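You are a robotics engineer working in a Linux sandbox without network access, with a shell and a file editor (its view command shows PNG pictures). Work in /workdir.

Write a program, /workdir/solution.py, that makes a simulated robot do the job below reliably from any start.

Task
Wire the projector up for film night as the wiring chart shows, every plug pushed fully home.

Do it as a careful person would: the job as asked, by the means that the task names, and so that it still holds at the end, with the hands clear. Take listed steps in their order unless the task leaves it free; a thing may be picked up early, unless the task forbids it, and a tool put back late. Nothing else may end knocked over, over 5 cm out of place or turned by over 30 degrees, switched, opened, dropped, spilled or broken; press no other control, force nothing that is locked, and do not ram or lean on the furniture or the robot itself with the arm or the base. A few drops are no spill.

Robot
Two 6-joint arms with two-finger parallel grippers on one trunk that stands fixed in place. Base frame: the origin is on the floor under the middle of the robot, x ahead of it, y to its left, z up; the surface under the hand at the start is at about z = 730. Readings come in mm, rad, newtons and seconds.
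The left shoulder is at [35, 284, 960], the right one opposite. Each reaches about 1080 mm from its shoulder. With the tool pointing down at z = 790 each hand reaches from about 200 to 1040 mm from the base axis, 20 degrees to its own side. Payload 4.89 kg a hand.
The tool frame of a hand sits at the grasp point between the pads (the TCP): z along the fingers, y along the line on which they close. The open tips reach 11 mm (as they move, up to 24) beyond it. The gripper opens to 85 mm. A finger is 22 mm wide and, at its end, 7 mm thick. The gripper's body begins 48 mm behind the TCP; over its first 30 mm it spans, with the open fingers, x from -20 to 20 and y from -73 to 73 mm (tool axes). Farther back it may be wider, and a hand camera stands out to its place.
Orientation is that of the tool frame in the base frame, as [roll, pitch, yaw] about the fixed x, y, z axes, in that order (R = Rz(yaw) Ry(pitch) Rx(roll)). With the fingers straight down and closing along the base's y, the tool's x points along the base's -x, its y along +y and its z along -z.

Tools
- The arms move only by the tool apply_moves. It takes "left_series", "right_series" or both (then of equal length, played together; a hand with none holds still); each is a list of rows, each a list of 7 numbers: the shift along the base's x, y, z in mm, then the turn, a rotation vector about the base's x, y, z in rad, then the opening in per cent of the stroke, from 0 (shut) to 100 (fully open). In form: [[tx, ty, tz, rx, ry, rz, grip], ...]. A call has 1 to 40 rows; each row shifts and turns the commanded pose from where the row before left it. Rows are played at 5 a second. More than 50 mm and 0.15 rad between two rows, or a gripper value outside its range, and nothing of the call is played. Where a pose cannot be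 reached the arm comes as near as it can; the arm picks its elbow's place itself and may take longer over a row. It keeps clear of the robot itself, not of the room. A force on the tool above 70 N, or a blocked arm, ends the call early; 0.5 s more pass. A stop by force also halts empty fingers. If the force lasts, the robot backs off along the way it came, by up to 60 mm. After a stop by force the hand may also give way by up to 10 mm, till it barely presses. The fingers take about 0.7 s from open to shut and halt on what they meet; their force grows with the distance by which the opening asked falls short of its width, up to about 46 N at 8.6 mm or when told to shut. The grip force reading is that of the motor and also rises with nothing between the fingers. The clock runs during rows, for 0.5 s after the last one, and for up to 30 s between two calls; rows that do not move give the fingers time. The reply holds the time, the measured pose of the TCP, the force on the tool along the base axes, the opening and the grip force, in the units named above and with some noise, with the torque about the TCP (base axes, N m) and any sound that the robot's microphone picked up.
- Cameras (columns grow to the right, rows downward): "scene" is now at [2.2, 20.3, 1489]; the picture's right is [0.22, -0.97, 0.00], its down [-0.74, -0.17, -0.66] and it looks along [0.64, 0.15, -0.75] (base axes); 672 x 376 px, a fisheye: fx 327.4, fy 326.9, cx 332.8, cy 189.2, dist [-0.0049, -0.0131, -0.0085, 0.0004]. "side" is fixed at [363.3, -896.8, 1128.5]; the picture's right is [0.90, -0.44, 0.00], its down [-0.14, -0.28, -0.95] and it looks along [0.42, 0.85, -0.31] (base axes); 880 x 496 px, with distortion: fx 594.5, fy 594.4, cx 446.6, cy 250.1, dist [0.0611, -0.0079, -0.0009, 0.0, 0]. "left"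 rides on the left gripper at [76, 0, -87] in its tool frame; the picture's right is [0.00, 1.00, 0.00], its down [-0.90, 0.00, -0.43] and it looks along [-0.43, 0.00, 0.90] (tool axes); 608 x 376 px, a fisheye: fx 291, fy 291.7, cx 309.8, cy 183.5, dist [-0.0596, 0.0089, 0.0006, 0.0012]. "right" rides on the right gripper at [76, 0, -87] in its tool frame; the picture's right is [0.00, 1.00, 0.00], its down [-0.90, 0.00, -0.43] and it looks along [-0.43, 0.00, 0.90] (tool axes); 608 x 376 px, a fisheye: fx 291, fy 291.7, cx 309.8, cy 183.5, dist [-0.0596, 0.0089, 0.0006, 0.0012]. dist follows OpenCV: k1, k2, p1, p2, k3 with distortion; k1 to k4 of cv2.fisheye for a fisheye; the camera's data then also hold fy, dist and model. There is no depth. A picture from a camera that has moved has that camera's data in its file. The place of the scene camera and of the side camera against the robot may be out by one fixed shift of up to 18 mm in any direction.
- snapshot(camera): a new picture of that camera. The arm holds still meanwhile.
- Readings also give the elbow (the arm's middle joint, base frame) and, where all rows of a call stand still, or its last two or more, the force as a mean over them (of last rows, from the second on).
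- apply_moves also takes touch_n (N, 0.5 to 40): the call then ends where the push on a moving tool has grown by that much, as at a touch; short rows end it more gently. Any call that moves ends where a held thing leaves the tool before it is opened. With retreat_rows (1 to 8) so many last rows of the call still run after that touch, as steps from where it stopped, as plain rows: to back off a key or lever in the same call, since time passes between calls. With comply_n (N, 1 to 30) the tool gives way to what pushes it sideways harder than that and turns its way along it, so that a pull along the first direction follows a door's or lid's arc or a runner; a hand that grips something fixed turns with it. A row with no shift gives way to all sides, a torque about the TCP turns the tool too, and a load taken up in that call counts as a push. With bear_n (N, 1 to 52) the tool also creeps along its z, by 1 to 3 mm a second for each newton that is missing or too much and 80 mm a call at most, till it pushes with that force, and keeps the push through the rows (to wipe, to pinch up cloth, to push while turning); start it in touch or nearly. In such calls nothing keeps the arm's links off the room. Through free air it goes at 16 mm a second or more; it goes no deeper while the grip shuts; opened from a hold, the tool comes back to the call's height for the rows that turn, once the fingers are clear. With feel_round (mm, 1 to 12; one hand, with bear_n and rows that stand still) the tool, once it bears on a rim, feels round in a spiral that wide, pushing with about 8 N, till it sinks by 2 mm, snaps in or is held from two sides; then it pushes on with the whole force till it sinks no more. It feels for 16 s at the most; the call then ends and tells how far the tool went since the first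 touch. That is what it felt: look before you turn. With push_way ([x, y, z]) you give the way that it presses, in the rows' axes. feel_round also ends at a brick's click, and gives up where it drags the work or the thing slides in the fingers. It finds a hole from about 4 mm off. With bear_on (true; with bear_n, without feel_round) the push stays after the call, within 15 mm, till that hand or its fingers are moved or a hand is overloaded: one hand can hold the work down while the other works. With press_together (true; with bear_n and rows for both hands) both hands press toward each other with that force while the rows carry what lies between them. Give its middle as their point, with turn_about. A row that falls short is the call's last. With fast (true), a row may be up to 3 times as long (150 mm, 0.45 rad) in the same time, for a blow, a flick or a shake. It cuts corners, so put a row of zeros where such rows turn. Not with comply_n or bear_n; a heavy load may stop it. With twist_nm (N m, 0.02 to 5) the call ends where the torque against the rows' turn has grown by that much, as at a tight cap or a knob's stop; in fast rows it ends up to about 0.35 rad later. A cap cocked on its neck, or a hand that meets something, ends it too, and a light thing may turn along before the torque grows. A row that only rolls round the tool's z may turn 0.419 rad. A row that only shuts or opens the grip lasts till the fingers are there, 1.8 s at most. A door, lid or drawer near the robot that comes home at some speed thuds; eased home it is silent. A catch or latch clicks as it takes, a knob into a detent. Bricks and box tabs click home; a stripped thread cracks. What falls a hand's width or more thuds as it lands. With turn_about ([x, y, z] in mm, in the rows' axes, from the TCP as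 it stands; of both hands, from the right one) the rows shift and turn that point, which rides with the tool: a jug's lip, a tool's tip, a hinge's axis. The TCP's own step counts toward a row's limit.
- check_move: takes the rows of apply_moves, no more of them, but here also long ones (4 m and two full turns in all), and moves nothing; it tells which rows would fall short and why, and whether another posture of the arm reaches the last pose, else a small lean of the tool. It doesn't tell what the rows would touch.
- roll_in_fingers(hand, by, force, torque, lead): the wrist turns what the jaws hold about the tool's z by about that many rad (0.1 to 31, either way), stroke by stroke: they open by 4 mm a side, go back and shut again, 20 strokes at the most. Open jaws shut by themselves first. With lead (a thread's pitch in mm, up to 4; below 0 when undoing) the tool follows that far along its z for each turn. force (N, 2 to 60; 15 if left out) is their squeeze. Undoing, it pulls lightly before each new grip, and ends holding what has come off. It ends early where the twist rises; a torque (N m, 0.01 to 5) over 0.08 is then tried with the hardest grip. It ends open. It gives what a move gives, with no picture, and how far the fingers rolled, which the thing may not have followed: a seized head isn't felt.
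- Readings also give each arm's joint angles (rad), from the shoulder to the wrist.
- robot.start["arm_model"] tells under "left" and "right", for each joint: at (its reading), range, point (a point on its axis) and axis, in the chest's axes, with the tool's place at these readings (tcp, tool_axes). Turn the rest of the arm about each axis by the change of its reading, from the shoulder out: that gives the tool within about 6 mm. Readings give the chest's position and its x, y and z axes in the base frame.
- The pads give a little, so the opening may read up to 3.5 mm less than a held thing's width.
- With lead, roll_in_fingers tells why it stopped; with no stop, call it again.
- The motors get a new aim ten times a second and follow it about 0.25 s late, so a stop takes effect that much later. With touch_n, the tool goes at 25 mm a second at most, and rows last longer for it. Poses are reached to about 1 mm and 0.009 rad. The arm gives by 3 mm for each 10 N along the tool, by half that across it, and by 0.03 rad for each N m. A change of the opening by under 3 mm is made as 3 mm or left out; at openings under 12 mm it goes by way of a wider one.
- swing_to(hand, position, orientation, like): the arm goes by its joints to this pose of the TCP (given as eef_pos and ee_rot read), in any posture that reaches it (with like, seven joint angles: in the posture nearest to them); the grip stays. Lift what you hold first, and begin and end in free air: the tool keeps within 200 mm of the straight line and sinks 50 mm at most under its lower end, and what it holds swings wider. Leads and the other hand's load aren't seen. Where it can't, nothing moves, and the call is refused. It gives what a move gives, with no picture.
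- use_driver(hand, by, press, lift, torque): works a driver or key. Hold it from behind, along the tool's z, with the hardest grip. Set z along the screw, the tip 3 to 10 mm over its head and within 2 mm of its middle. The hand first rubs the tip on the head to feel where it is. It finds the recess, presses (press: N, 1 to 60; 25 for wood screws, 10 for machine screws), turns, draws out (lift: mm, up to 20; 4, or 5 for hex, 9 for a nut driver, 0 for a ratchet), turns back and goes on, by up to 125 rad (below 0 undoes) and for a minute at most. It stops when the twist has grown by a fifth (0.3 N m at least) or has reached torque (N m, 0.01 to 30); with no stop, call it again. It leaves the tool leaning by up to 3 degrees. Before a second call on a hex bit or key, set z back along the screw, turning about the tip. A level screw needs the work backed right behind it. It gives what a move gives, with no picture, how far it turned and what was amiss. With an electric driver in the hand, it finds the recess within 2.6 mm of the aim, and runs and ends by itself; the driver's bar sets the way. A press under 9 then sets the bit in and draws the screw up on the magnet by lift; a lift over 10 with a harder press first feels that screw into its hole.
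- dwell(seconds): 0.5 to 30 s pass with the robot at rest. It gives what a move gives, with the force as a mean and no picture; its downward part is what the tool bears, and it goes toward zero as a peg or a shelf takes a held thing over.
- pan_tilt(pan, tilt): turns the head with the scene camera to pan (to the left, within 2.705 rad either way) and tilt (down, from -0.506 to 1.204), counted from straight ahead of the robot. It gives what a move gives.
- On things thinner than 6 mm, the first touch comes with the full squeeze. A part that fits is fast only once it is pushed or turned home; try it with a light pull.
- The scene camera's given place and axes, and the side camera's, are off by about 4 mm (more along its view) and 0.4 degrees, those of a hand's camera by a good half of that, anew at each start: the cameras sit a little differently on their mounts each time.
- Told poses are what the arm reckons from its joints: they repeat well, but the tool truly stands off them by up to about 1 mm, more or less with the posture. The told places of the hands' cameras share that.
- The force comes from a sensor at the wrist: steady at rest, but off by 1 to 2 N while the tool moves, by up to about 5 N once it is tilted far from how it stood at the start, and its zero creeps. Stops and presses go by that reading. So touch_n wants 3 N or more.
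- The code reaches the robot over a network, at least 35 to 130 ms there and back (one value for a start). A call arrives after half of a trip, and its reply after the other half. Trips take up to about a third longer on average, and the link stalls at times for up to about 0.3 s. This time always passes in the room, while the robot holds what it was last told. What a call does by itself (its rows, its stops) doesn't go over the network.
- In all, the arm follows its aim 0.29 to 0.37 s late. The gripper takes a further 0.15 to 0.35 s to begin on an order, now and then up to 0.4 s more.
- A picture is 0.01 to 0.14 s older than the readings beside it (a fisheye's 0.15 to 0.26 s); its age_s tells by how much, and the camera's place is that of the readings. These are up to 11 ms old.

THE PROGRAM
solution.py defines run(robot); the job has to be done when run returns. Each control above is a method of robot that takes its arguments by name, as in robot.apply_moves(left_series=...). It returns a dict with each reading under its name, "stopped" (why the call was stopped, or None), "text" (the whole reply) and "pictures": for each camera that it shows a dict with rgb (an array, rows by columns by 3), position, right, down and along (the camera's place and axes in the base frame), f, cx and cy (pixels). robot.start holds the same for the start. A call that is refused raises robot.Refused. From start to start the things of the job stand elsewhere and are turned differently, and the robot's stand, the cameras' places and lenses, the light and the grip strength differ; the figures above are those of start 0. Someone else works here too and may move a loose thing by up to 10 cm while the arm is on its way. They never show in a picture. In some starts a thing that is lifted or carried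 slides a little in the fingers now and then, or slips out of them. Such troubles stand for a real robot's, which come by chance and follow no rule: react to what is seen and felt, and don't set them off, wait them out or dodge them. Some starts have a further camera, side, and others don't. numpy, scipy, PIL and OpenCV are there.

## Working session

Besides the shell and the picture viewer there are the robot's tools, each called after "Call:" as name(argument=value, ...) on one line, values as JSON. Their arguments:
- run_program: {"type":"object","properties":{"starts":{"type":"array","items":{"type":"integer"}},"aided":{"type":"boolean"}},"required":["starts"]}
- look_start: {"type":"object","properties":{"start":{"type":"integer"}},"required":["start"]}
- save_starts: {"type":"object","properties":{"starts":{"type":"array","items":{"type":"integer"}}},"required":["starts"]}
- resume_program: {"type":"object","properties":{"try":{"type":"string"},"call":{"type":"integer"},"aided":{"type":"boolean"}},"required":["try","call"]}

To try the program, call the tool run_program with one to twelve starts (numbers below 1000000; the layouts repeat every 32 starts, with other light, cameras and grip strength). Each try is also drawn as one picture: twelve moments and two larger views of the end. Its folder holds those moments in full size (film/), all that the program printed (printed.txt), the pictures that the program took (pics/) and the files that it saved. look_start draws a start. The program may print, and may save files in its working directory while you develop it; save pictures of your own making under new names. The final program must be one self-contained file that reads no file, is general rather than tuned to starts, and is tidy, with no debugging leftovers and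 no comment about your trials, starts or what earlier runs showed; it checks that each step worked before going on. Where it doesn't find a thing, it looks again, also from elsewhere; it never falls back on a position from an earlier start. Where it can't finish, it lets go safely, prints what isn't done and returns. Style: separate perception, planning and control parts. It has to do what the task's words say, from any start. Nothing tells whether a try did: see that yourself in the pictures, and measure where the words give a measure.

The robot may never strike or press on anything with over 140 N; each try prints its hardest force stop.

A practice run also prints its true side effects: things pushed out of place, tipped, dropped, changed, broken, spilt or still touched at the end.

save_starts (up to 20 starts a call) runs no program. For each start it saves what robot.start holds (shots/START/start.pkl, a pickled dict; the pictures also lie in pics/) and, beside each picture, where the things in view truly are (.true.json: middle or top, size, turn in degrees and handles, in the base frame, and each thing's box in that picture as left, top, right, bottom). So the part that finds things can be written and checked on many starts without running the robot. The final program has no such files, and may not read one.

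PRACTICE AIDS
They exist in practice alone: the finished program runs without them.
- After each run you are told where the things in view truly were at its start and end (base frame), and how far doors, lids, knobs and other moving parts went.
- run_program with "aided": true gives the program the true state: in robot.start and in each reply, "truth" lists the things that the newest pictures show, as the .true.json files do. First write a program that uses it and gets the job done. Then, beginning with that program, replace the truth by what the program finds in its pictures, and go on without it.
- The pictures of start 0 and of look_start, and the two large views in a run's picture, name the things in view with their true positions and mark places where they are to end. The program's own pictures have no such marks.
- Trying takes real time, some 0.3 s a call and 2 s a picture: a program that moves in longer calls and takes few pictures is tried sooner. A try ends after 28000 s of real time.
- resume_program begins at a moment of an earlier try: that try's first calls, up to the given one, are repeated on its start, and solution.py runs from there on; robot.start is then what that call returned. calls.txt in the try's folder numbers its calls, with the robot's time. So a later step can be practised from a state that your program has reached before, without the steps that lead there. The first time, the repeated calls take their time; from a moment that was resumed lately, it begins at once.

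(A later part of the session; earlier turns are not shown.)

```bash
cd /workdir && wc -l parts/* && cat dev/build.sh && cat parts/75_insertion.py
```

```text
  262 parts/10_model.py
   75 parts/20_cameras.py
  170 parts/30_sockets.py
  171 parts/40_plugs.py
   69 parts/45_chart.py
   40 parts/50_reach.py
  259 parts/60_grasps.py
  129 parts/65_order.py
  135 parts/70_control.py
  126 parts/72_mover.py
  145 parts/75_insertion.py
  168 parts/78_scout.py
  119 parts/80_job.py
 1868 total
#!/bin/bash
# dev build: with harness; "final": without the DEV lines
cd /workdir
if [ "$1" = final ]; then cat parts/*.py | grep -v '# DEV' > solution.py
else cat parts/*.py $1 dev/harness.py > solution.py; fi
python -m py_compile solution.py && wc -l solution.py


class Insertion:
    """Feels a held plug into its socket and pushes it till it snaps home."""

    SEARCH = ((0, 0), (0, 2.2), (0, -2.2), (2, 0), (-2, 0), (0, 4.4), (0, -4.4),
              (2, 2.2), (-2, 2.2), (2, -2.2), (-2, -2.2))
    TOUCH, PROBE, BY_FRICTION, FROM_BEHIND = 2.5, 8.5, 24.0, 56.0
    GIVE = 0.3
    MOST_SLIDE, DRAW_BACK = 60.0, 14.0

    def __init__(self, hand, held, lean, seat):
        """held is the place of the plug's middle in the tool frame."""
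        self.hand, self.held, self.lean, self.seat = hand, held, lean, seat
        self.zero_force, self.zero_torque = hand.force, hand.torque

    def pose(self, depth, right=0.0, up=0.0):
        """The hand's pose with the pin's tip so deep in the socket."""
        middle = self.seat.point(depth - self.seat.shape.pin) + right * rightward(self.seat.heading) + up * UP
        return Pose(middle - tool_axes(self.seat.heading, self.lean) @ self.held, self.seat.heading, self.lean)

    @property
    def depth(self):
        middle = self.hand.place + self.hand.axes @ self.held
        return self.seat.shape.pin + (middle - self.seat.middle) @ ahead(self.seat.heading)

    @property
    def slide(self):
        """How far the device has given way to the push."""
        return self.depth - self.seat.shape.pin

    @property
    def inward(self):
        return ahead(self.hand.aim.heading)

    @property
    def push(self):
        return (self.zero_force - self.hand.force) @ self.inward

    @property
    def snapped(self):
        return self.hand.body.heard("snap")

    def ease_off(self, more=0.0):
        strain = self.push - np.clip(self.push, -2.0, 2.0)
        self.hand.shift(-(self.GIVE * strain + more) * self.inward, step=3, settle=2)

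    def probe(self, start, offset):
        """Pushes lightly at a place; gives the depths of the first touch and of the stop."""
        for _ in range(2):
            self.hand.go(self.pose(start, *offset), step=3, settle=2)
        self.zero_force, self.zero_torque = self.hand.force, self.hand.torque
        log('  TRY', self.seat.colour, self.hand.name, offset)  # DEV
        touch = np.inf
        while self.push < self.PROBE and not self.snapped:
            if self.slide > 5 or not self.hand.shift(self.inward, settle=2):
                raise Setback("the pin meets no socket")
            log('    in', np.array([self.depth, self.push]), (self.hand.force - self.zero_force)[1:], self.snapped)  # DEV
            if self.push > self.TOUCH:
                touch = min(touch, self.depth)
        return touch, self.depth

    def find_hole(self):
        """In the hole the pin sinks as the push grows; on the case it stops dead."""
        start, stops = -6.0, {}
        if not self.hand.go(self.pose(start), step=4, touch_n=5):
            start = self.depth - 5.0
        for offset in self.SEARCH:
            touch, stops[offset] = self.probe(start, offset)
            deepest = max(stops, key=stops.get)
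            sank = stops[deepest] - min(stops.values()) > 1.3
            if self.snapped or stops[offset] - touch > 0.7 or (sank and deepest == offset):
                return
            start = min(stops.values()) - 3.0
            self.ease_off(self.depth - start)
            if sank:
                self.probe(start, deepest)
                return
        raise Setback("the pin does not find its hole")

    def drive(self, most_push, yielding):
        """Pushes in small steps, giving way so much along x, y and z, and turning with a device that slides."""
        while not self.snapped and self.push < most_push and self.slide < self.MOST_SLIDE:
            force, torque = self.hand.force - self.zero_force, self.hand.torque - self.zero_torque
            mouth = self.hand.axes @ self.held + HALF_BODY * self.inward
            moment = (torque - np.cross(mouth / 1000, force))[2]
            turn = np.clip(0.025 * (moment - np.clip(moment, -0.04, 0.04)), -0.008, 0.008)
            aside = np.clip((force + self.push * self.inward) * yielding, -0.6, 0.6)
            aim = self.hand.aim
            place = aim.place + 1.2 * self.inward + aside + mouth - turned(turn) @ mouth
            if not self.hand.go(Pose(place, aim.heading + turn, aim.lean), settle=2):
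                break
            log('    dr', np.array([self.depth, self.push]), (self.hand.force - self.zero_force)[1:], round(moment, 3), torque, round(np.degrees(aim.heading), 1), self.hand.opening, self.snapped)  # DEV
        self.ease_off()

    def shift_grip(self, shift):
        """Moves the fingers along a plug that its socket holds; tells whether they are on its body then."""
        hand, width = self.hand, self.seat.shape.width
        hand.grip(width + 9)
        hand.shift(shift, step=5, settle=2)
        self.held = self.held - hand.axes.T @ shift
        hand.grip(0.0)
        log('  BEHIND', hand.opening, hand.force - self.zero_force); hand.look()  # DEV
        return hand.opening > width - 2

    def take_from_behind(self):
        """Takes the half-seated plug by its boot, so that the fingers' edges push on its body."""
        hand = self.hand
        edge = hand.axes @ [-FINGER_WIDTH / 2, 0, FINGER_REACH]
        shift = hand.axes @ self.held + (BOOT_END + 2) * self.inward - 3.0 * UP - edge
        for _ in range(3):
            if not self.shift_grip(shift) and hand.holds:
                return
            shift = -6.0 * (self.inward if hand.holds else UP)
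        raise Setback("the plug is not in its socket")

    def push_home(self):
        self.drive(self.BY_FRICTION, (0.1, 0.1, 0.1))
        if not self.snapped:
            self.take_from_behind()
            self.drive(self.FROM_BEHIND, (0.1, 0.1, 0.0))
        if not self.snapped:
            raise Setback("the plug does not snap home")

    def draw_back(self):
        """Draws the device a little way back by the plug's body, and pushes the plug in again if it comes loose."""
        if self.hand.opening < self.seat.shape.width - 2 and not self.shift_grip(20.0 * self.inward - UP):
            return
        goal, body = self.slide - self.DRAW_BACK, self.hand.body
        while self.slide > goal and self.push > -self.BY_FRICTION and not body.heard("pop"):
            if not self.hand.shift(-2.0 * self.inward, settle=2):
                break
            log('    back', np.array([self.depth, self.push]), self.hand.opening, body.sounds)  # DEV
        self.ease_off()
        if body.heard("pop"):
            body.sounds.clear()
            self.push_home()

    def run(self, leeway):
        """leeway is how far the device may slide."""
        self.hand.body.sounds.clear()
        self.find_hole()
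        self.push_home()
        if self.slide > max(leeway, self.DRAW_BACK):
            self.draw_back()
```

```bash
cd /workdir && cat parts/80_job.py
```

```text
# =============================================================================
# The job
# =============================================================================

class Job:

    MOST_STEPS = 45

    def __init__(self, robot):
        self.body, self.bench = Body(robot), Bench()
        self.hands = {hand.name: hand for hand in self.body.hands}
        self.reaches = {name: Reach(robot.start, name) for name in HANDS}
        self.mover = Mover(self.body, self.bench, self.reaches)
        self.scout = Scout(self.body, self.bench, self.mover)

    @property
    def planner(self):
        return GraspPlanner(self.reaches, self.bench.boxes())

    def choose(self, plugs):
        for task in self.bench.order(plugs):
            grasp = self.planner.best_grasp(task, Clutter(self.scout.maps, task))
            if grasp:
                log('CHOSEN', task.socket, task.plug.middle[:2], 'CLEAR' if task.keep_out else '', '' if task.plug.score else 'HIDDEN')  # DEV
                return task, grasp
        raise Setback("no loose plug is in sight and in reach")

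    def settle_grasp(self, task, grasp):
        """Measures the plug with the hand that is to take it; gives the grasp as planned anew."""
        for _ in range(2):
            hand = self.hands[grasp.hand]
            task.plug, table = self.scout.look_closely(hand, task.plug)
            grasp = self.planner.best_grasp(task, Clutter([table], task), hand.name)
            if grasp is None:
                task.tries["out of reach"] += 1
                raise Setback("the plug cannot be reached")
            log('  grasp', grasp.hand, grasp.style[0], grasp.back, round(np.degrees(wrapped(grasp.pose.heading - task.plug.heading))), round(np.degrees(grasp.pose.lean)), round(grasp.cost, 1))  # DEV
            if grasp.hand == hand.name:
                break
        return grasp

    def plug_in(self, hand, task):
        plug, lean = task.plug, pose_of(hand.place, hand.axes).lean
        held = hand.axes.T @ (plug.middle - hand.place) * [1, 0, 1]
        load = [held + hand.axes.T @ ahead(plug.heading) * along for along in (0, HALF_BODY + plug.shape.pin)]
        self.mover.lift(hand, plug, Mover.CARRY_Z)
        self.scout.measure_socket(hand, task.socket, load)
        insertion = Insertion(hand, held, lean, self.bench.seat(task.socket))
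        self.mover.carry(hand, insertion.pose(-35, up=25), insertion.pose(-18))
        hand.look()  # DEV
        try:
            insertion.run(self.bench.leeway(task.socket.device))
        except Setback:
            if hand.holds:
                hand.go(insertion.pose(-45), step=4, touch_n=Mover.SNAG_FORCE + 4)
            raise
        log('  RESULT', task.socket, hand.name, round(insertion.depth, 1), self.body.sounds)  # DEV
        self.bench.mark(task.socket, True)

    def shift(self, hand, task, grasp):
        rest = self.planner.resting_pose(task, grasp, Clutter(self.scout.maps, task))
        log('  rest', rest.place, round(np.degrees(rest.heading)))  # DEV
        self.mover.lift(hand, task.plug, hand.place[2] + min(40 + grasp.back / 2, 100))
        self.mover.lay_down(hand, rest)

    def handle(self, task, grasp):
        """Takes a plug, and plugs it in or lays it down in a better place."""
        hand = self.hands[grasp.hand]
        task.tries[grasp.style] += 1
        self.scout.mistaken.clear()
        try:
            full_hold = self.mover.take(hand, grasp)
            hand.look()  # DEV
            if full_hold and grasp.for_plugging:
                self.plug_in(hand, task)
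            else:
                self.shift(hand, task, grasp)
        except Setback:
            if hand.holds:
                self.mover.put_back(hand, grasp.pose)
            raise
        finally:
            self.mover.let_go(hand)
            hand.look()  # DEV

    def step(self):
        """Does the next thing; tells whether a look over the table has shown the job done."""
        if not self.bench.sockets:
            self.scout.get_bearings()
        plugs = self.scout.survey()
        if not self.bench.to_do():
            return True
        task, grasp = self.choose(plugs)
        self.handle(task, self.settle_grasp(task, grasp))
        return False

    def run(self):
        setbacks = []
        for _ in range(self.MOST_STEPS):
            try:
                if self.step():
                    break
                setbacks.clear()
            except Setback as setback:
                log('  SETBACK', setback)  # DEV
                setbacks.append(str(setback))
                if setbacks.count(str(setback)) > 7:
                    break
        self.body.go({hand: self.mover.path(hand, self.mover.parking(hand)) for hand in self.body.hands})
        if self.bench.sockets and not self.bench.to_do():
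            print("Done: every plug has snapped home and is seen in its socket.")
        else:
            print("Not done:", "; ".join(map(str, self.bench.to_do())) or "all of the wiring", *setbacks[-1:], sep="\n  ")
        print(_ + 1, 'steps')  # DEV


def run(robot):
    Job(robot).run()
```

```bash
cd /workdir && cat parts/70_control.py
```

```text
# =============================================================================
# Control
# =============================================================================

class Setback(Exception):
    """A step did not work out; the job goes on from a new look at the table."""


class Hand:
    """One arm with its gripper and camera. It keeps track of the pose that the arm was told."""

    def __init__(self, body, name):
        self.body, self.name = body, name
        self.side = 1 if name == "left" else -1
        self.mount = np.zeros(6)
        self.asked_opening = FULL_OPENING
        self.forget_aim()

    def _reading(self, name):
        return self.body.reading[f"{self.name}_{name}"]

    @property
    def place(self):
        return np.array(self._reading("eef_pos"), float)

    @property
    def axes(self):
        return Rotation.from_euler("xyz", self._reading("ee_rot")).as_matrix()

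    @property
    def force(self):
        return np.array(self._reading("contact_force"), float)

    @property
    def torque(self):
        return np.array(self._reading("ft_torque"), float)

    @property
    def opening(self):
        return float(self._reading("grip_width"))

    @property
    def holds(self):
        return not self.asked_opening and self.opening > 1.5

    @property
    def aim(self):
        return pose_of(self.aim_place, self.aim_axes)

    def forget_aim(self):
        self.aim_place, self.aim_axes = self.place, self.axes

    def still_row(self):
        return [0.0] * 6 + [float(np.clip(100 * self.asked_opening / FULL_OPENING, 0, 100))]

    def rows_through(self, poses, step):
        """Rows that lead through the poses; the aim moves on to the last one."""
        rows = []
        for goal in poses:
            start = self.aim
            turn = abs(goal.heading - start.heading) + abs(goal.lean - start.lean)
            count = max(1, int(np.ceil(max(np.linalg.norm(goal.place - start.place) / step,
                                           turn / min(0.12, step / 100)))))
            for k in range(1, count + 1):
                pose = start.toward(goal, k / count)
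                twist = Rotation.from_matrix(pose.axes @ self.aim_axes.T).as_rotvec()
                rows.append([*map(float, pose.place - self.aim_place), *map(float, twist), self.still_row()[6]])
                self.aim_place, self.aim_axes = pose.place, pose.axes
        return rows

    def go(self, *poses, step=40.0, settle=0, **guards):
        """Moves through the poses; tells whether it got there unstopped."""
        return self.body.play({self: self.rows_through(poses, step)}, settle, **guards)

    def shift(self, shift, **options):
        return self.go(self.aim.shifted(shift), **options)

    def grip(self, opening):
        self.asked_opening = opening
        self.body.play({self: [self.still_row()]}, settle=2)

    def pinch(self, width):
        """Shuts the fingers on a thing of that width, meeting it slowly."""
        rows = []
        for self.asked_opening in (width + 2.5, max(width - 1.5, 0.0), 0.0):
            rows.append(self.still_row())
        self.body.play({self: rows}, settle=2)

    def look(self):
        picture = self.body.robot.snapshot(camera=self.name)["pictures"][self.name]
        return View(picture, self.opening, self.mount)


class Body:
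    """Plays the hands' rows and keeps the newest readings and the sounds."""

    def __init__(self, robot):
        self.robot, self.reading = robot, robot.start
        self.sounds = []
        self.hands = [Hand(self, name) for name in HANDS]

    def heard(self, sound):
        return any(sound in line for line in self.sounds)

    def other(self, hand):
        return next(h for h in self.hands if h is not hand)

    def go(self, goals, settle=0):
        """Moves several hands at once, each through its poses."""
        return self.play({hand: hand.rows_through(poses, 40.0) for hand, poses in goals.items()}, settle)

    def _apply(self, series, guards):
        try:
            self.reading = self.robot.apply_moves(**series, **guards)
        except self.robot.Refused as refusal:
            print("A move was refused:", refusal)
            return False
        self.sounds += [line for line in self.reading["text"].splitlines() if line.startswith("heard")]
        return not self.reading["stopped"]

    def play(self, rows, settle=0, **guards):
        length = max(map(len, rows.values())) + settle
        rows = {hand: series + [hand.still_row()] * (length - len(series)) for hand, series in rows.items()}
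        for first in range(0, length, 40):
            series = {f"{hand.name}_series": part[first:first + 40] for hand, part in rows.items()}
            if not self._apply(series, guards):
                for hand in rows:
                    hand.forget_aim()
                return False
        for hand in rows:
            if np.linalg.norm(hand.force) < 4.0:
                hand.aim_place = hand.aim_place + 0.25 * (hand.place - hand.aim_place)
        return True
```

```bash
cd /workdir && cat parts/72_mover.py parts/78_scout.py
```

```text
def facing_ahead(x, y, z, lean_degrees=0.0):
    return Pose(np.array([x, y, z], float), 0.0, np.radians(lean_degrees))


class Mover:
    """Brings the hands about clear of the devices, and takes, carries and lays down plugs."""

    CARRY_Z, CLEAR_OF_LEADS_Z, SNAG_FORCE = 835.0, 920.0, 8.0

    def __init__(self, body, bench, reaches):
        self.body, self.bench, self.reaches = body, bench, reaches

    @staticmethod
    def parking(hand):
        return facing_ahead(540, 600 * hand.side, 1000)

    def path(self, hand, goal, load=()):
        if not self.bench.faces:
            return [goal]
        return path_between(hand.aim, goal, max(hand.opening, hand.asked_opening), self.bench.boxes(), load)

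    def within_reach(self, hand, pose):
        """The pose, or one nearer and higher that the hand reaches with room to spare."""
        while self.bench.faces and room_at(pose, hand.asked_opening, self.bench.boxes()) < 8:
            pose = pose.shifted(np.array([-3.0, 0.0, 5.0]))
        while self.reaches[hand.name].spare(pose) < SPARE_REACH + 5 and pose.place[0] > 400:
            pose = pose.shifted(np.array([-7.0, 7.0 * hand.side, 0.0]))
        return pose

    def bring(self, goals):
        """Moves empty hands to their goals; a hand without one gets out of the way."""
        paths = {hand: self.path(hand, goals.get(hand) or self.parking(hand)) for hand in self.body.hands}
        if not self.body.go(paths, settle=3):
            for hand in self.body.hands:
                self.withdraw(hand)
            raise Setback("a hand has met something on its way")

    def take(self, hand, grasp):
        """Pinches at the table, or just over a lead that lies alongside; tells whether the hold is a full one."""
        hand.asked_opening = grasp.opening
        self.bring({hand: grasp.hover})
        for above, step, touch in ((14, 5.0, 5), (4, 2.5, 4), (-3.5, 0.8, 4)):
            if not hand.go(grasp.pose.shifted(above * UP), step=step, settle=2 * (above > 4), touch_n=touch):
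                break
        hand.forget_aim()
        log('  touched', round(hand.place[2] - grasp.pose.place[2], 2), hand.force)  # DEV
        if hand.place[2] > grasp.pose.place[2] + 5.5:
            raise Setback("something is in the fingers' way")
        hand.shift(0.7 * UP, settle=2)
        hand.pinch(grasp.width)
        log('  gripped', hand.opening, hand.place - grasp.pose.place)  # DEV
        if hand.opening > grasp.width + 1.2 and not grasp.back and hand.place[2] < grasp.pose.place[2] + 3.0:
            hand.grip(grasp.opening)
            hand.shift(LEAD_WIDTH * UP, settle=2)
            hand.pinch(grasp.width)
            log('  gripped', hand.opening, hand.place - grasp.pose.place)  # DEV
        if not hand.holds:
            raise Setback("the fingers closed on nothing")
        if grasp.back and hand.opening > 1.5 * LEAD_WIDTH:
            raise Setback("the fingers closed on more than the lead")
        return abs(hand.opening - grasp.width) < 1.2 and hand.place[2] < grasp.pose.place[2] + 3.0

    def carry(self, hand, *poses):
        """Moves what the hand holds, and stops at a pull on its lead."""
        width = hand.opening
        arrived = hand.go(*poses, step=5, settle=2, touch_n=self.SNAG_FORCE)
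        if abs(hand.opening - width) > 2.0:
            raise Setback("the plug has slipped")
        if not arrived:
            log('  SNAG', hand.place, hand.force); hand.look()  # DEV
            raise Setback("the lead is caught")

    def lift(self, hand, plug, z):
        """Draws the plug back, out from under whatever lies on its pin, and up to that height."""
        start, back = hand.aim, -ahead(plug.heading)
        rise = z - start.place[2]
        path = [start.shifted(8 * UP + 15 * back), start.shifted(rise * UP + max(15, 0.3 * rise) * back)]
        if (room_along([start] + path, hand.opening, self.bench.boxes()) < 5
                or self.reaches[hand.name].spare(path[-1]) < SPARE_REACH):
            path = [start.shifted(rise * UP)]
        self.carry(hand, *path)

    def lay_down(self, hand, pose):
        self.carry(hand, *self.path(hand, pose.shifted(max(hand.aim.place[2] - pose.place[2], 30.0) * UP)))
        self.lower(hand, pose)

    @staticmethod
    def lower(hand, pose):
        if hand.go(pose.shifted(15 * UP), step=5, touch_n=5):
            hand.go(pose.shifted(1.5 * UP), step=2, touch_n=4)

    def put_back(self, hand, pose):
        """Lays what the hand holds down where it was taken, or else right below."""
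        try:
            if np.linalg.norm((hand.place - pose.place)[:2]) > 30:
                self.carry(hand, hand.aim.shifted(max(0.0, self.CARRY_Z - 20 - hand.place[2]) * UP))
                self.lay_down(hand, pose)
                return
        except Setback as setback:
            log('  SETBACK2', setback)  # DEV
            pose = hand.aim.shifted((pose.place[2] - hand.place[2]) * UP)
        if hand.holds and hand.place[2] > pose.place[2] + 5:
            self.lower(hand, pose)

    def let_go(self, hand):
        if not hand.asked_opening:
            hand.grip(max(hand.opening + 12, 20.0))
        self.withdraw(hand)

    def withdraw(self, hand):
        """Draws the fingers out upward, and works them free of a lead that holds on to them."""
        def above(pose):
            return pose.shifted(max(0.0, self.CLEAR_OF_LEADS_Z - pose.place[2]) * UP)

        out = hand.aim.shifted(-35 * hand.axes[:, 2])
        if hand.go(out, above(out), step=5, touch_n=6):
            return
        for aside, pull in ((20, 6), (-40, 6), (50, 10), (-60, 10), (30, 20), (0, 35)):
            log('  HOOKED', hand.place, hand.force); hand.look()  # DEV
            hand.shift(aside * rightward(hand.aim.heading) - 10 * UP, step=5, touch_n=6)
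            if room_at(hand.aim, 60, self.bench.boxes()) > 5:
                hand.grip(60.0)
            if hand.go(above(hand.aim).shifted(100 * UP), step=5, touch_n=pull):
                return


# =============================================================================
# Looking: takes the cameras to where they see what the job needs to know
# =============================================================================

class Scout:

    def __init__(self, body, bench, mover):
        self.body, self.bench, self.mover = body, bench, mover
        self.maps, self.mistaken = [], []

    def look_from(self, poses):
        """A view from each of the given hands' poses, or from as near to it as the hand gets."""
        for hand in poses:
            hand.asked_opening = FULL_OPENING
        self.mover.bring({hand: self.mover.within_reach(hand, pose) for hand, pose in poses.items()})
        return [hand.look() for hand in poses]

    def look_in_pair(self, left_pose, right_pose):
        return self.look_from(dict(zip(self.body.hands, (left_pose, right_pose))))

    def hands_by_nearness(self, place):
        return sorted(self.body.hands, key=lambda hand: -hand.side * place[1])

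    # ---- the devices and the chart

    def find_devices(self, names):
        faces, views = self.bench.faces, []
        taken = {name: faces[name].taken if name in faces else frozenset() for name in names}
        for x, stations in ((730, ((280, -150), (80, -370))), (640, ((380, -50), (180, -480))),
                            (690, ((330, -260), (0, -560)))):
            for left_y, right_y in stations:
                views += self.look_in_pair(facing_ahead(x, left_y, 925, 42), facing_ahead(x, right_y, 925, 42))
            found = find_faces(views, taken)
            log('FOUND', list(found.values()))  # DEV
            faces.update(found)
            if len(found) == len(names):
                return views
        raise Setback("the " + " and the ".join(sorted(set(names) - set(found))) + " cannot be found")

    def calibrate(self, hand):
        """Finds how the hand's camera sits on its mount, from views of the projector's front."""
        face, views = self.bench.faces["PROJECTOR"], []
        for heading, lean, distance, above in ((0, 45, 230, 0), (-38, 35, 230, -3), (-38, 5, 230, 0), (0, 0, 210, 0),
                                               (38, 5, 230, 0), (38, 35, 230, -3), (0, 30, 170, 8), (0, 15, 230, -15)):
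            views += self.look_from({hand: viewpoint(face.point(-50 * hand.side, 10), face.heading + np.radians(heading),
                                                     np.radians(lean), distance, np.radians(above))})
        fitted, mount = fit_face(views, face, with_mount=True)
        if fitted is None or fitted.score < 0.72:
            raise Setback("the projector is not where it was seen")
        log(hand.name, fitted, mount[:3], np.degrees(mount[3:]))  # DEV
        hand.mount, self.bench.faces["PROJECTOR"] = mount, fitted

    def read_wiring(self):
        behind_projector = self.bench.faces["PROJECTOR"].middle + np.array([290.0, 0.0, 180.0])
        for aside, distance in ((-45, 380), (-45, 440), (120, 420), (-220, 420)):
            centre = behind_projector + np.array([0.0, aside, 0.0])
            for hand in self.hands_by_nearness(centre):
                view, = self.look_from({hand: viewpoint(centre, 0.0, np.radians(62), distance, np.radians(-11))})
                sockets = read_chart(view, centre)
                if sockets:
                    return sockets
        raise Setback("the wiring chart cannot be read")

    def get_bearings(self):
        """Finds the devices, calibrates the cameras on them and reads the chart."""
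        views = self.find_devices(list(DEVICES))
        for number, hand in enumerate(self.body.hands):
            self.calibrate(hand)
            for view in views[number::2]:
                view.set_mount(hand.mount)
        for name, face in self.bench.faces.items():
            if name != "PROJECTOR":
                self.bench.faces[name] = fit_face(views, face)[0] or face
        self.bench.first_faces = dict(self.bench.faces)
        self.bench.sockets = self.read_wiring()

    def follow_devices(self, views):
        """Keeps up with the devices that stand loose."""
        loose = [name for name, shape in DEVICES.items() if not shape.plinth]
        for name in loose:
            face = self.bench.faces[name]
            fitted, _ = fit_face(views, face)
            log('  refit', name, fitted and (fitted.middle - face.middle, round(np.degrees(fitted.heading - face.heading), 1), round(fitted.score, 2)))  # DEV
            if fitted is None or fitted.score < 0.65:
                self.find_devices(loose)
                return
            if np.linalg.norm((fitted.middle - face.middle)[:2]) > 5:
                self.bench.faces[name] = fitted

    def measure_socket(self, hand, socket, load):
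        """Measures a socket's device with the hand that holds the plug, looking past its fingers."""
        face, seat, views = self.bench.faces[socket.device], self.bench.seat(socket), []
        side = np.sign((hand.place - seat.middle) @ rightward(face.heading)) or 1.0
        for aside, up in ((35, 82), (-35, 82), (-50, 105), (50, 105)):
            place = seat.point(-60) + up * UP + side * aside * rightward(face.heading)
            pose = self.mover.within_reach(hand, Pose(place, face.heading, np.radians(41)))
            self.mover.carry(hand, *self.mover.path(hand, pose, load))
            views.append(hand.look())
            fitted = fit_face(views, face)[0] if len(views) > 1 else None
            if len(views) > 1: log('  socket', fitted and (fitted.middle, fitted.middle - face.middle, round(np.degrees(fitted.heading), 1), round(fitted.score, 2)))  # DEV
            if fitted and fitted.score > 0.65:
                self.bench.faces[socket.device] = fitted
                return
        raise Setback("the socket is not where it was seen")

    # ---- the plugs

    def table_map(self, view, centre, radius, step):
        return TableMap(view, list(self.bench.faces.values()), self.bench.seated_plugs(), centre, radius, step)

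    def wide_maps(self, views):
        return [self.table_map(view, np.array([780.0, view.place[1]]), 310, 1.25) for view in views]

    def check_seats(self):
        for socket in filter(self.bench.is_done, self.bench.sockets):
            shown = [table.shows_seated(self.bench.seat(socket)) for table in self.maps]
            log('  shown', socket, shown)  # DEV
            if max((value for value in shown if value is not None), default=1.0) < 0.4:
                print(f"The {socket.colour} plug has come out of {socket.device} {socket.label}.")
                self.bench.mark(socket, False)

    def plugs_in_sight(self, colour):
        plugs = [plug for table in self.maps for plug in table.plugs(colour)
                 if not any(plug.is_near(other, 25) for other in self.mistaken)]
        return distinct(plugs)[:len(self.bench.to_do(colour))]

    def hidden_plugs(self, colour, in_sight):
        """Stand-ins for the plugs that do not show, at the lead's ends that no other plug accounts for."""
        missing = len(self.bench.to_do(colour)) - len(in_sight)
        known = in_sight + self.bench.seated_plugs()
        ends = lead_ends(self.maps, colour) if missing else []
        return [end for end in ends if not any(end.is_near(plug, 90) for plug in known)][:missing]

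    def survey(self):
        """Looks over the table and checks the seated plugs; gives the loose ones."""
        y = self.bench.faces["PROJECTOR"].middle[1]
        left, middle, right = (facing_ahead(685, y + aside, 957, 10) for aside in (345, 0, -360))
        views = self.look_in_pair(left, right) + self.look_from({self.hands_by_nearness(middle.place)[0]: middle})
        log('VIEWS')  # DEV
        self.follow_devices(views)
        self.maps = self.wide_maps(views)
        self.check_seats()
        plugs = {colour: self.plugs_in_sight(colour) for colour in PLUGS if self.bench.to_do(colour)}
        if sum(map(len, plugs.values())) < len(self.bench.to_do()):
            for left_y, right_y in ((460, -180), (170, -540)):
                self.maps += self.wide_maps(self.look_in_pair(facing_ahead(760, y + left_y, 940, -5),
                                                              facing_ahead(760, y + right_y, 940, -5)))
            for colour in plugs:
                in_sight = self.plugs_in_sight(colour)
                plugs[colour] = in_sight + self.hidden_plugs(colour, in_sight)
        log('survey', [(p.colour, p.middle[:2], round(np.degrees(p.heading)), round(p.score, 2)) for ps in plugs.values() for p in ps])  # DEV
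        return [plug for of_colour in plugs.values() for plug in of_colour]

    def look_closely(self, hand, plug):
        """Measures a plug and its surroundings from right above; gives the plug and the map."""
        target = plug.middle if plug.score else plug.lead[len(plug.lead) // 3]
        view, = self.look_from({hand: viewpoint(target, 0.0, np.radians(-5), 205, np.radians(-13.5))})
        table = self.table_map(view, target, 240, 0.8)
        near = [seen for seen in table.plugs(plug.colour) if seen.score > 0.6 and seen.is_near(plug, 35)]
        if not plug.score:
            near += sorted(lead_ends([table], plug.colour), key=lambda end: np.linalg.norm(end.middle - plug.middle))
        log('  close', [(p.middle[:2], round(np.degrees(p.heading)), round(p.score, 2), len(p.lead)) for p in near], true_plug(self, plug))  # DEV
        if not near:
            self.mistaken.append(plug)
            raise Setback("the plug is not where it was seen")
        return near[0], table
```

```bash
cd /workdir && cat parts/10_model.py parts/65_order.py
```

```text
"""Wires the projector up as the wiring chart shows.

Lengths are in mm, forces in N and angles in rad; places are in the robot's base frame.
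A heading is an angle about the upright axis, counted from the base's x.
"""
from collections import Counter, defaultdict
from dataclasses import dataclass, replace
from functools import lru_cache
from itertools import permutations, product

import cv2
import numpy as np
from scipy import ndimage
from scipy.optimize import least_squares
from scipy.spatial import cKDTree
from scipy.spatial.transform import Rotation

# =============================================================================
# What the things and the robot look like
# =============================================================================

HANDS = ("left", "right")
UP = np.array([0.0, 0.0, 1.0])
TABLE_Z, TABLE_EDGE_X = 730.0, 585.0


@dataclass(frozen=True)
class PlugShape:
    """A plug in its own frame: the origin in the middle of its body, x toward the pin."""
    width: float
    height: float
    pin: float
    round: bool
    socket: str


PLUGS = {
    "red": PlugShape(12.0, 12.0, 10.0, True, "POWER"),
    "green": PlugShape(11.0, 11.0, 14.0, True, "AUDIO"),
    "black": PlugShape(21.0, 12.0, 9.0, False, "VIDEO"),
    "blue": PlugShape(16.0, 14.0, 13.0, False, "LAN"),
}
HALF_BODY = 15.0
BOOT_END = -25.0
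LEAD_WIDTH = 3.4
# A seated plug's lead comes down to the table ARCH_LENGTH behind it and turns back at LOOP_DEPTH.
ARCH_LENGTH, LOOP_DEPTH = 160.0, 200.0


@dataclass(frozen=True)
class DeviceShape:
    """A device seen from its front. Sockets are given by their place to the right of the middle."""
    sockets: tuple
    light_print: bool
    width: float
    depth: float
    height: float
    plinth: bool


DEVICES = {
    "PROJECTOR": DeviceShape((("POWER", -90.0), ("AUDIO", -30.0), ("VIDEO 1", 30.0), ("VIDEO 2", 90.0)),
                             False, 250, 171, 93, False),
    "LOUDSPEAKER": DeviceShape((("AUDIO", 0.0),), True, 110, 159, 153, False),
    "POWER SUPPLY": DeviceShape((("POWER", 0.0),), True, 74, 135, 80, True),
    "MODEM": DeviceShape((("LAN", -26.0), ("WAN", 26.0)), False, 106, 125, 79, True),
    "MEDIA PLAYER": DeviceShape((("VIDEO", -28.0), ("LAN", 28.0)), True, 112, 120, 77, True),
}
SOCKET_HEIGHT = 52.0
PLINTH_HEIGHT, PLINTH_SIDE, PLINTH_FRONT = 34.0, 12.0, 5.0
SOCKET_HOLES = {"POWER": (5.8, 5.8), "AUDIO": (3.9, 3.9), "VIDEO": (14.3, 4.9),
                "LAN": (12.1, 8.5), "WAN": (12.1, 8.5)}
SOCKET_RIM = 1.0
LABEL_EM, LABEL_RISE = 12.2, 17.5

# Bold sans capitals: the advance and the strokes' corners, in hundredths of an em.
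GLYPHS = {
    "A": (72, "8,-3 35,69 37,69 64,-3; 19,23 53,23"),
    "C": (72, "63,52 54,62 39,65 23,61 13,48 11,34 13,21 23,8 39,4 54,8 64,19"),
    "D": (72, "14,-3 14,72; 14,63 36,63 51,58 59,47 61,34 59,22 51,10 37,6 14,6"),
    "E": (67, "14,-3 14,72; 14,63 56,63; 14,35 53,35; 14,6 58,6"),
    "I": (28, "14,-3 14,72"),
    "J": (56, "22,63 41,63; 41,72 41,20 37,8 26,4 15,8 9,17"),
    "K": (72, "14,-3 14,72; 62,72 16,29; 34,42 66,-3"),
    "L": (61, "14,-3 14,72; 14,6 53,6"),
    "M": (83, "13,-3 13,69 17,69 41,2 43,2 67,69 70,69 70,-3"),
    "N": (72, "13,-3 13,69 16,69 56,0 59,0 59,72"),
    "O": (78, "39,65 23,61 14,50 11,34 14,19 23,8 39,4 55,8 64,19 67,34 64,50 55,61 39,65"),
    "P": (67, "14,-3 14,72; 14,63 40,63 52,58 56,47 52,35 40,30 14,30"),
    "R": (72, "14,-3 14,72; 14,63 44,63 56,58 60,48 56,37 44,32 14,32; 42,32 63,-3"),
    "S": (67, "54,54 47,62 33,65 19,62 13,51 19,41 47,31 56,20 50,8 34,4 18,7 10,17"),
    "T": (61, "6,63 55,63; 30,63 30,-3"),
    "U": (72, "13,72 13,25 18,10 36,4 53,10 59,25 59,72"),
    "V": (67, "7,72 32,0 35,0 60,72"),
    "W": (94, "7,72 24,0 27,0 46,69 48,69 67,0 70,0 87,72"),
    "Y": (67, "8,72 33,28 59,72; 33,28 33,-3"),
    "1": (56, "11,51 29,64; 30,72 30,-3; 11,5 48,5"),
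    "2": (56, "11,52 17,62 28,65 40,61 44,51 38,38 18,22 10,8; 9,6 47,6"),
    " ": (28, ""),
}
CAP_HEIGHT, STROKE = 69, 14

FINGER_WIDTH, FINGER_THICKNESS, FINGER_REACH, FULL_OPENING = 22.0, 7.0, 24.0, 85.0
CAMERA_IN_TOOL = np.array([76.0, 0.0, -87.0])
CAMERA_TILT = np.radians(25.5)


# =============================================================================
# Geometry
# =============================================================================

def ahead(heading):
    return np.array([np.cos(heading), np.sin(heading), 0.0])


def rightward(heading):
    return np.array([np.sin(heading), -np.cos(heading), 0.0])


def heading_of(vector):
    return np.arctan2(vector[1], vector[0])


def wrapped(angle):
    return (angle + np.pi) % (2 * np.pi) - np.pi


def turned(heading, pitch=0.0):
    """The frame whose x points along the heading, raised by pitch."""
    return Rotation.from_euler("yz", [-pitch, heading]).as_matrix()


def tool_axes(heading, lean):
    """Fingers down and leaning toward the heading, with the camera behind them."""
    return turned(heading, lean) @ np.diag([-1.0, 1.0, -1.0])


def grid(centre, right, down, width, height, step):
    """Points of a flat patch, as rows by columns by 3."""
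    across, along = ((np.arange(n) - (n - 1) / 2) * step
                     for n in (round(width / step), round(height / step)))
    return centre + across[None, :, None] * right + along[:, None, None] * down


def ramp(value, none, full):
    return np.clip((value - none) / (full - none), 0.0, 1.0)


@dataclass(frozen=True)
class Pose:
    """Where a hand's grasp point is, which way the hand faces and how far its fingers lean that way."""
    place: np.ndarray
    heading: float
    lean: float

    @property
    def axes(self):
        return tool_axes(self.heading, self.lean)

    def shifted(self, shift):
        return replace(self, place=self.place + shift)

    def toward(self, other, part):
        return Pose(self.place + part * (other.place - self.place),
                    self.heading + part * (other.heading - self.heading),
                    self.lean + part * (other.lean - self.lean))


def pose_of(place, axes):
    heading = wrapped(heading_of(axes[:, 1]) - np.pi / 2)
    return Pose(place, heading, np.arctan2(axes[:, 2] @ ahead(heading), -axes[2, 2]))


@dataclass(frozen=True)
class Box:
    """An upright box, between two corners in the frame of an origin and a heading."""
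    origin: np.ndarray
    heading: float
    low: tuple
    high: tuple

    def local(self, points):
        return (points - self.origin) @ turned(self.heading)

    def distance(self, points):
        local = self.local(points)
        beyond = np.maximum(np.array(self.low) - local, local - np.array(self.high))
        return np.linalg.norm(np.maximum(beyond, 0), axis=-1) + np.minimum(beyond.max(axis=-1), 0)

    def hides(self, eye, points, margin):
        start = self.local(eye)
        way = self.local(points) - start + 1e-9
        first, second = (np.array(self.low) - margin - start) / way, (np.array(self.high) + margin - start) / way
        enters, leaves = np.minimum(first, second).max(axis=-1), np.maximum(first, second).min(axis=-1)
        return (enters < leaves) & (enters < 1) & (leaves > 0)


@dataclass
class Face:
    """A device's front: its middle at socket height, the heading into it, and the sockets that have a plug."""
    name: str
    middle: np.ndarray
    heading: float
    score: float = 0.0
    taken: frozenset = frozenset()

    @property
    def shape(self):
        return DEVICES[self.name]

    def point(self, right, up=0.0):
        return self.middle + right * rightward(self.heading) + up * UP

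    def seated(self, label, colour):
        """The plug as it sits home in that socket."""
        middle = self.point(dict(self.shape.sockets)[label]) - HALF_BODY * ahead(self.heading)
        return Plug(colour, np.array([*middle[:2], TABLE_Z + SOCKET_HEIGHT]), self.heading)

    def boxes(self):
        shape, foot = self.shape, np.array([*self.middle[:2], TABLE_Z])
        half = shape.width / 2
        boxes = [Box(foot, self.heading, (0, -half, -10), (shape.depth, half, shape.height))]
        if shape.plinth:
            half += PLINTH_SIDE
            boxes.append(Box(foot, self.heading, (-PLINTH_FRONT, -half, -10), (shape.depth, half, PLINTH_HEIGHT)))
        return boxes


@dataclass(eq=False)
class Plug:
    """The score tells how plainly a loose plug was seen; lead holds points of its lead, from the plug on."""
    colour: str
    middle: np.ndarray
    heading: float
    score: float = 0.0
    lead: tuple = ()

    @property
    def shape(self):
        return PLUGS[self.colour]

    def point(self, along):
        return self.middle + along * ahead(self.heading)

    def is_near(self, other, distance):
        return self.colour == other.colour and np.linalg.norm((self.middle - other.middle)[:2]) < distance

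    def box(self):
        across, up = self.shape.width / 2, self.shape.height / 2
        return Box(self.middle, self.heading, (BOOT_END, -across, -up), (HALF_BODY + self.shape.pin, across, up))


@dataclass(frozen=True)
class Socket:
    """A socket that the chart names, and the colour of the lead that goes into it."""
    device: str
    label: str
    colour: str

    def __str__(self):
        return f"{self.colour} lead into {self.device} {self.label}"


# =============================================================================
# Planning: the order of the work
# =============================================================================

@dataclass(frozen=True)
class Loop:
    """The half ellipse that a lead closes off, between two places at the devices' fronts."""
    first: np.ndarray
    second: np.ndarray

    def covers(self, point, margin):
        offset = point - (self.first + self.second) / 2
        half_width = abs(self.first[1] - self.second[1]) / 2
        return np.hypot(min(offset[0], 0.0) / (LOOP_DEPTH + margin), offset[1] / (half_width + margin)) < 1


@dataclass
class Task:
    """A loose plug to be plugged in, or just to be moved out of the area that another lead will cover."""
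    plug: Plug
    socket: Socket
    seat: Plug
    other_end: np.ndarray
    free_area: Box
    loose: list
    seated: list
    tries: Counter
    keep_out: Loop = None


class Bench:
    """The devices, the sockets that the chart names, and how far the work has come."""

    TOLERABLE_SHIFT = 40.0

    def __init__(self):
        self.faces, self.first_faces, self.sockets = {}, {}, []
        self.tries = defaultdict(Counter)

    def is_done(self, socket):
        return socket.label in self.faces[socket.device].taken

    def mark(self, socket, done):
        face = self.faces[socket.device]
        face.taken = face.taken | {socket.label} if done else face.taken - {socket.label}

    def to_do(self, colour=None):
        return [s for s in self.sockets if not self.is_done(s) and colour in (None, s.colour)]

    def seat(self, socket):
        return self.faces[socket.device].seated(socket.label, socket.colour)

    def leeway(self, device):
        """How much farther a device may slide from where it stood."""
        return self.TOLERABLE_SHIFT - np.linalg.norm(self.faces[device].middle - self.first_faces[device].middle)

    def seated_plugs(self):
        return [self.seat(socket) for socket in self.sockets if self.is_done(socket)]

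    def boxes(self):
        return [box for face in self.faces.values() for box in face.boxes()] + [p.box() for p in self.seated_plugs()]

    def free_area(self):
        """The part of the table where plugs may be laid down."""
        ys = [face.middle[1] for face in self.faces.values()]
        return Box(np.zeros(3), 0.0, (TABLE_EDGE_X + 45, min(ys) - 180, 0), (1000, max(ys) + 80, 2000))

    def partner(self, socket):
        return next(other for other in self.sockets if other.colour == socket.colour and other != socket)

    def outward(self, socket, place):
        """How far a place is from the middle of all the sockets, on this socket's side."""
        middle = np.mean([self.seat(other).middle[1] for other in self.sockets])
        return (place[1] - middle) * np.sign(self.seat(socket).middle[1] - middle)

    def is_outer(self, socket):
        here, there = (self.outward(s, self.seat(s).middle) for s in (socket, self.partner(socket)))
        return here > there

    def loop(self, socket):
        """The area that the lead will arch over, or close off, once this socket has its plug."""
        here, there = (self.seat(s).middle for s in (socket, self.partner(socket)))
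        if not self.is_done(self.partner(socket)):
            there = here + np.array([0.0, 100.0 * np.sign(there[1] - here[1]), 0.0])
        return Loop(here, there)

    def task_for(self, plug, plugs):
        free = sorted(self.to_do(plug.colour), key=lambda socket: self.seat(socket).middle[1])
        twins = [other for other in plugs if other.colour == plug.colour and other is not plug]
        on_left = plug.middle[1] > twins[0].middle[1] if twins else plug.heading > 0
        socket = free[-1] if on_left else free[0]
        if self.is_done(self.partner(socket)):
            twins = [self.seat(self.partner(socket))]
        return Task(plug, socket, self.seat(socket), twins[0].middle if twins else None, self.free_area(),
                    plugs, self.seated_plugs(), self.tries[socket])

    def in_the_way(self, task, tasks):
        """The tasks whose plugs this one's lead would cover. Inner plugs get drawn back by their outer ends."""
        loop, closes = self.loop(task.socket), self.is_done(self.partner(task.socket))
        return [other for other in tasks
                if other.plug.colour != task.plug.colour and loop.covers(other.plug.middle, 25)
                and (closes or self.is_outer(other.socket) or self.is_done(self.partner(other.socket)))]

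    def cuts_off(self, task, other):
        """Whether the other plug would have to be carried in over this task's lead to get to its socket."""
        if self.is_done(self.partner(task.socket)):
            return self.loop(task.socket).covers(other.seat.middle, 0)
        socket_out, lead_out, plug_out = (self.outward(task.socket, thing.middle)
                                          for thing in (other.seat, task.seat, other.plug))
        return 0 < socket_out < lead_out < plug_out + 25

    def order(self, plugs):
        """What can be done next, the best first: outer ends before inner ones, and no lead over a loose plug."""
        tasks = [self.task_for(plug, plugs) for plug in plugs]

        def cost(task):
            inner = 0 if self.is_outer(task.socket) else 12 if self.is_done(self.partner(task.socket)) else 24
            cut_off = sum(self.cuts_off(task, other) for other in tasks if other.plug.colour != task.plug.colour)
            weary = 3.0 * max(0, task.tries.total() - 3)
            return inner + 4 * len(self.in_the_way(task, tasks)) + 6 * cut_off + weary - task.plug.middle[0] / 200

        ordered = []
        for task in sorted(tasks, key=cost):
            ordered += [replace(other, keep_out=self.loop(task.socket))
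                        for other in self.in_the_way(task, tasks) if other.tries.total() < 4]
            ordered.append(task)
        return ordered
```

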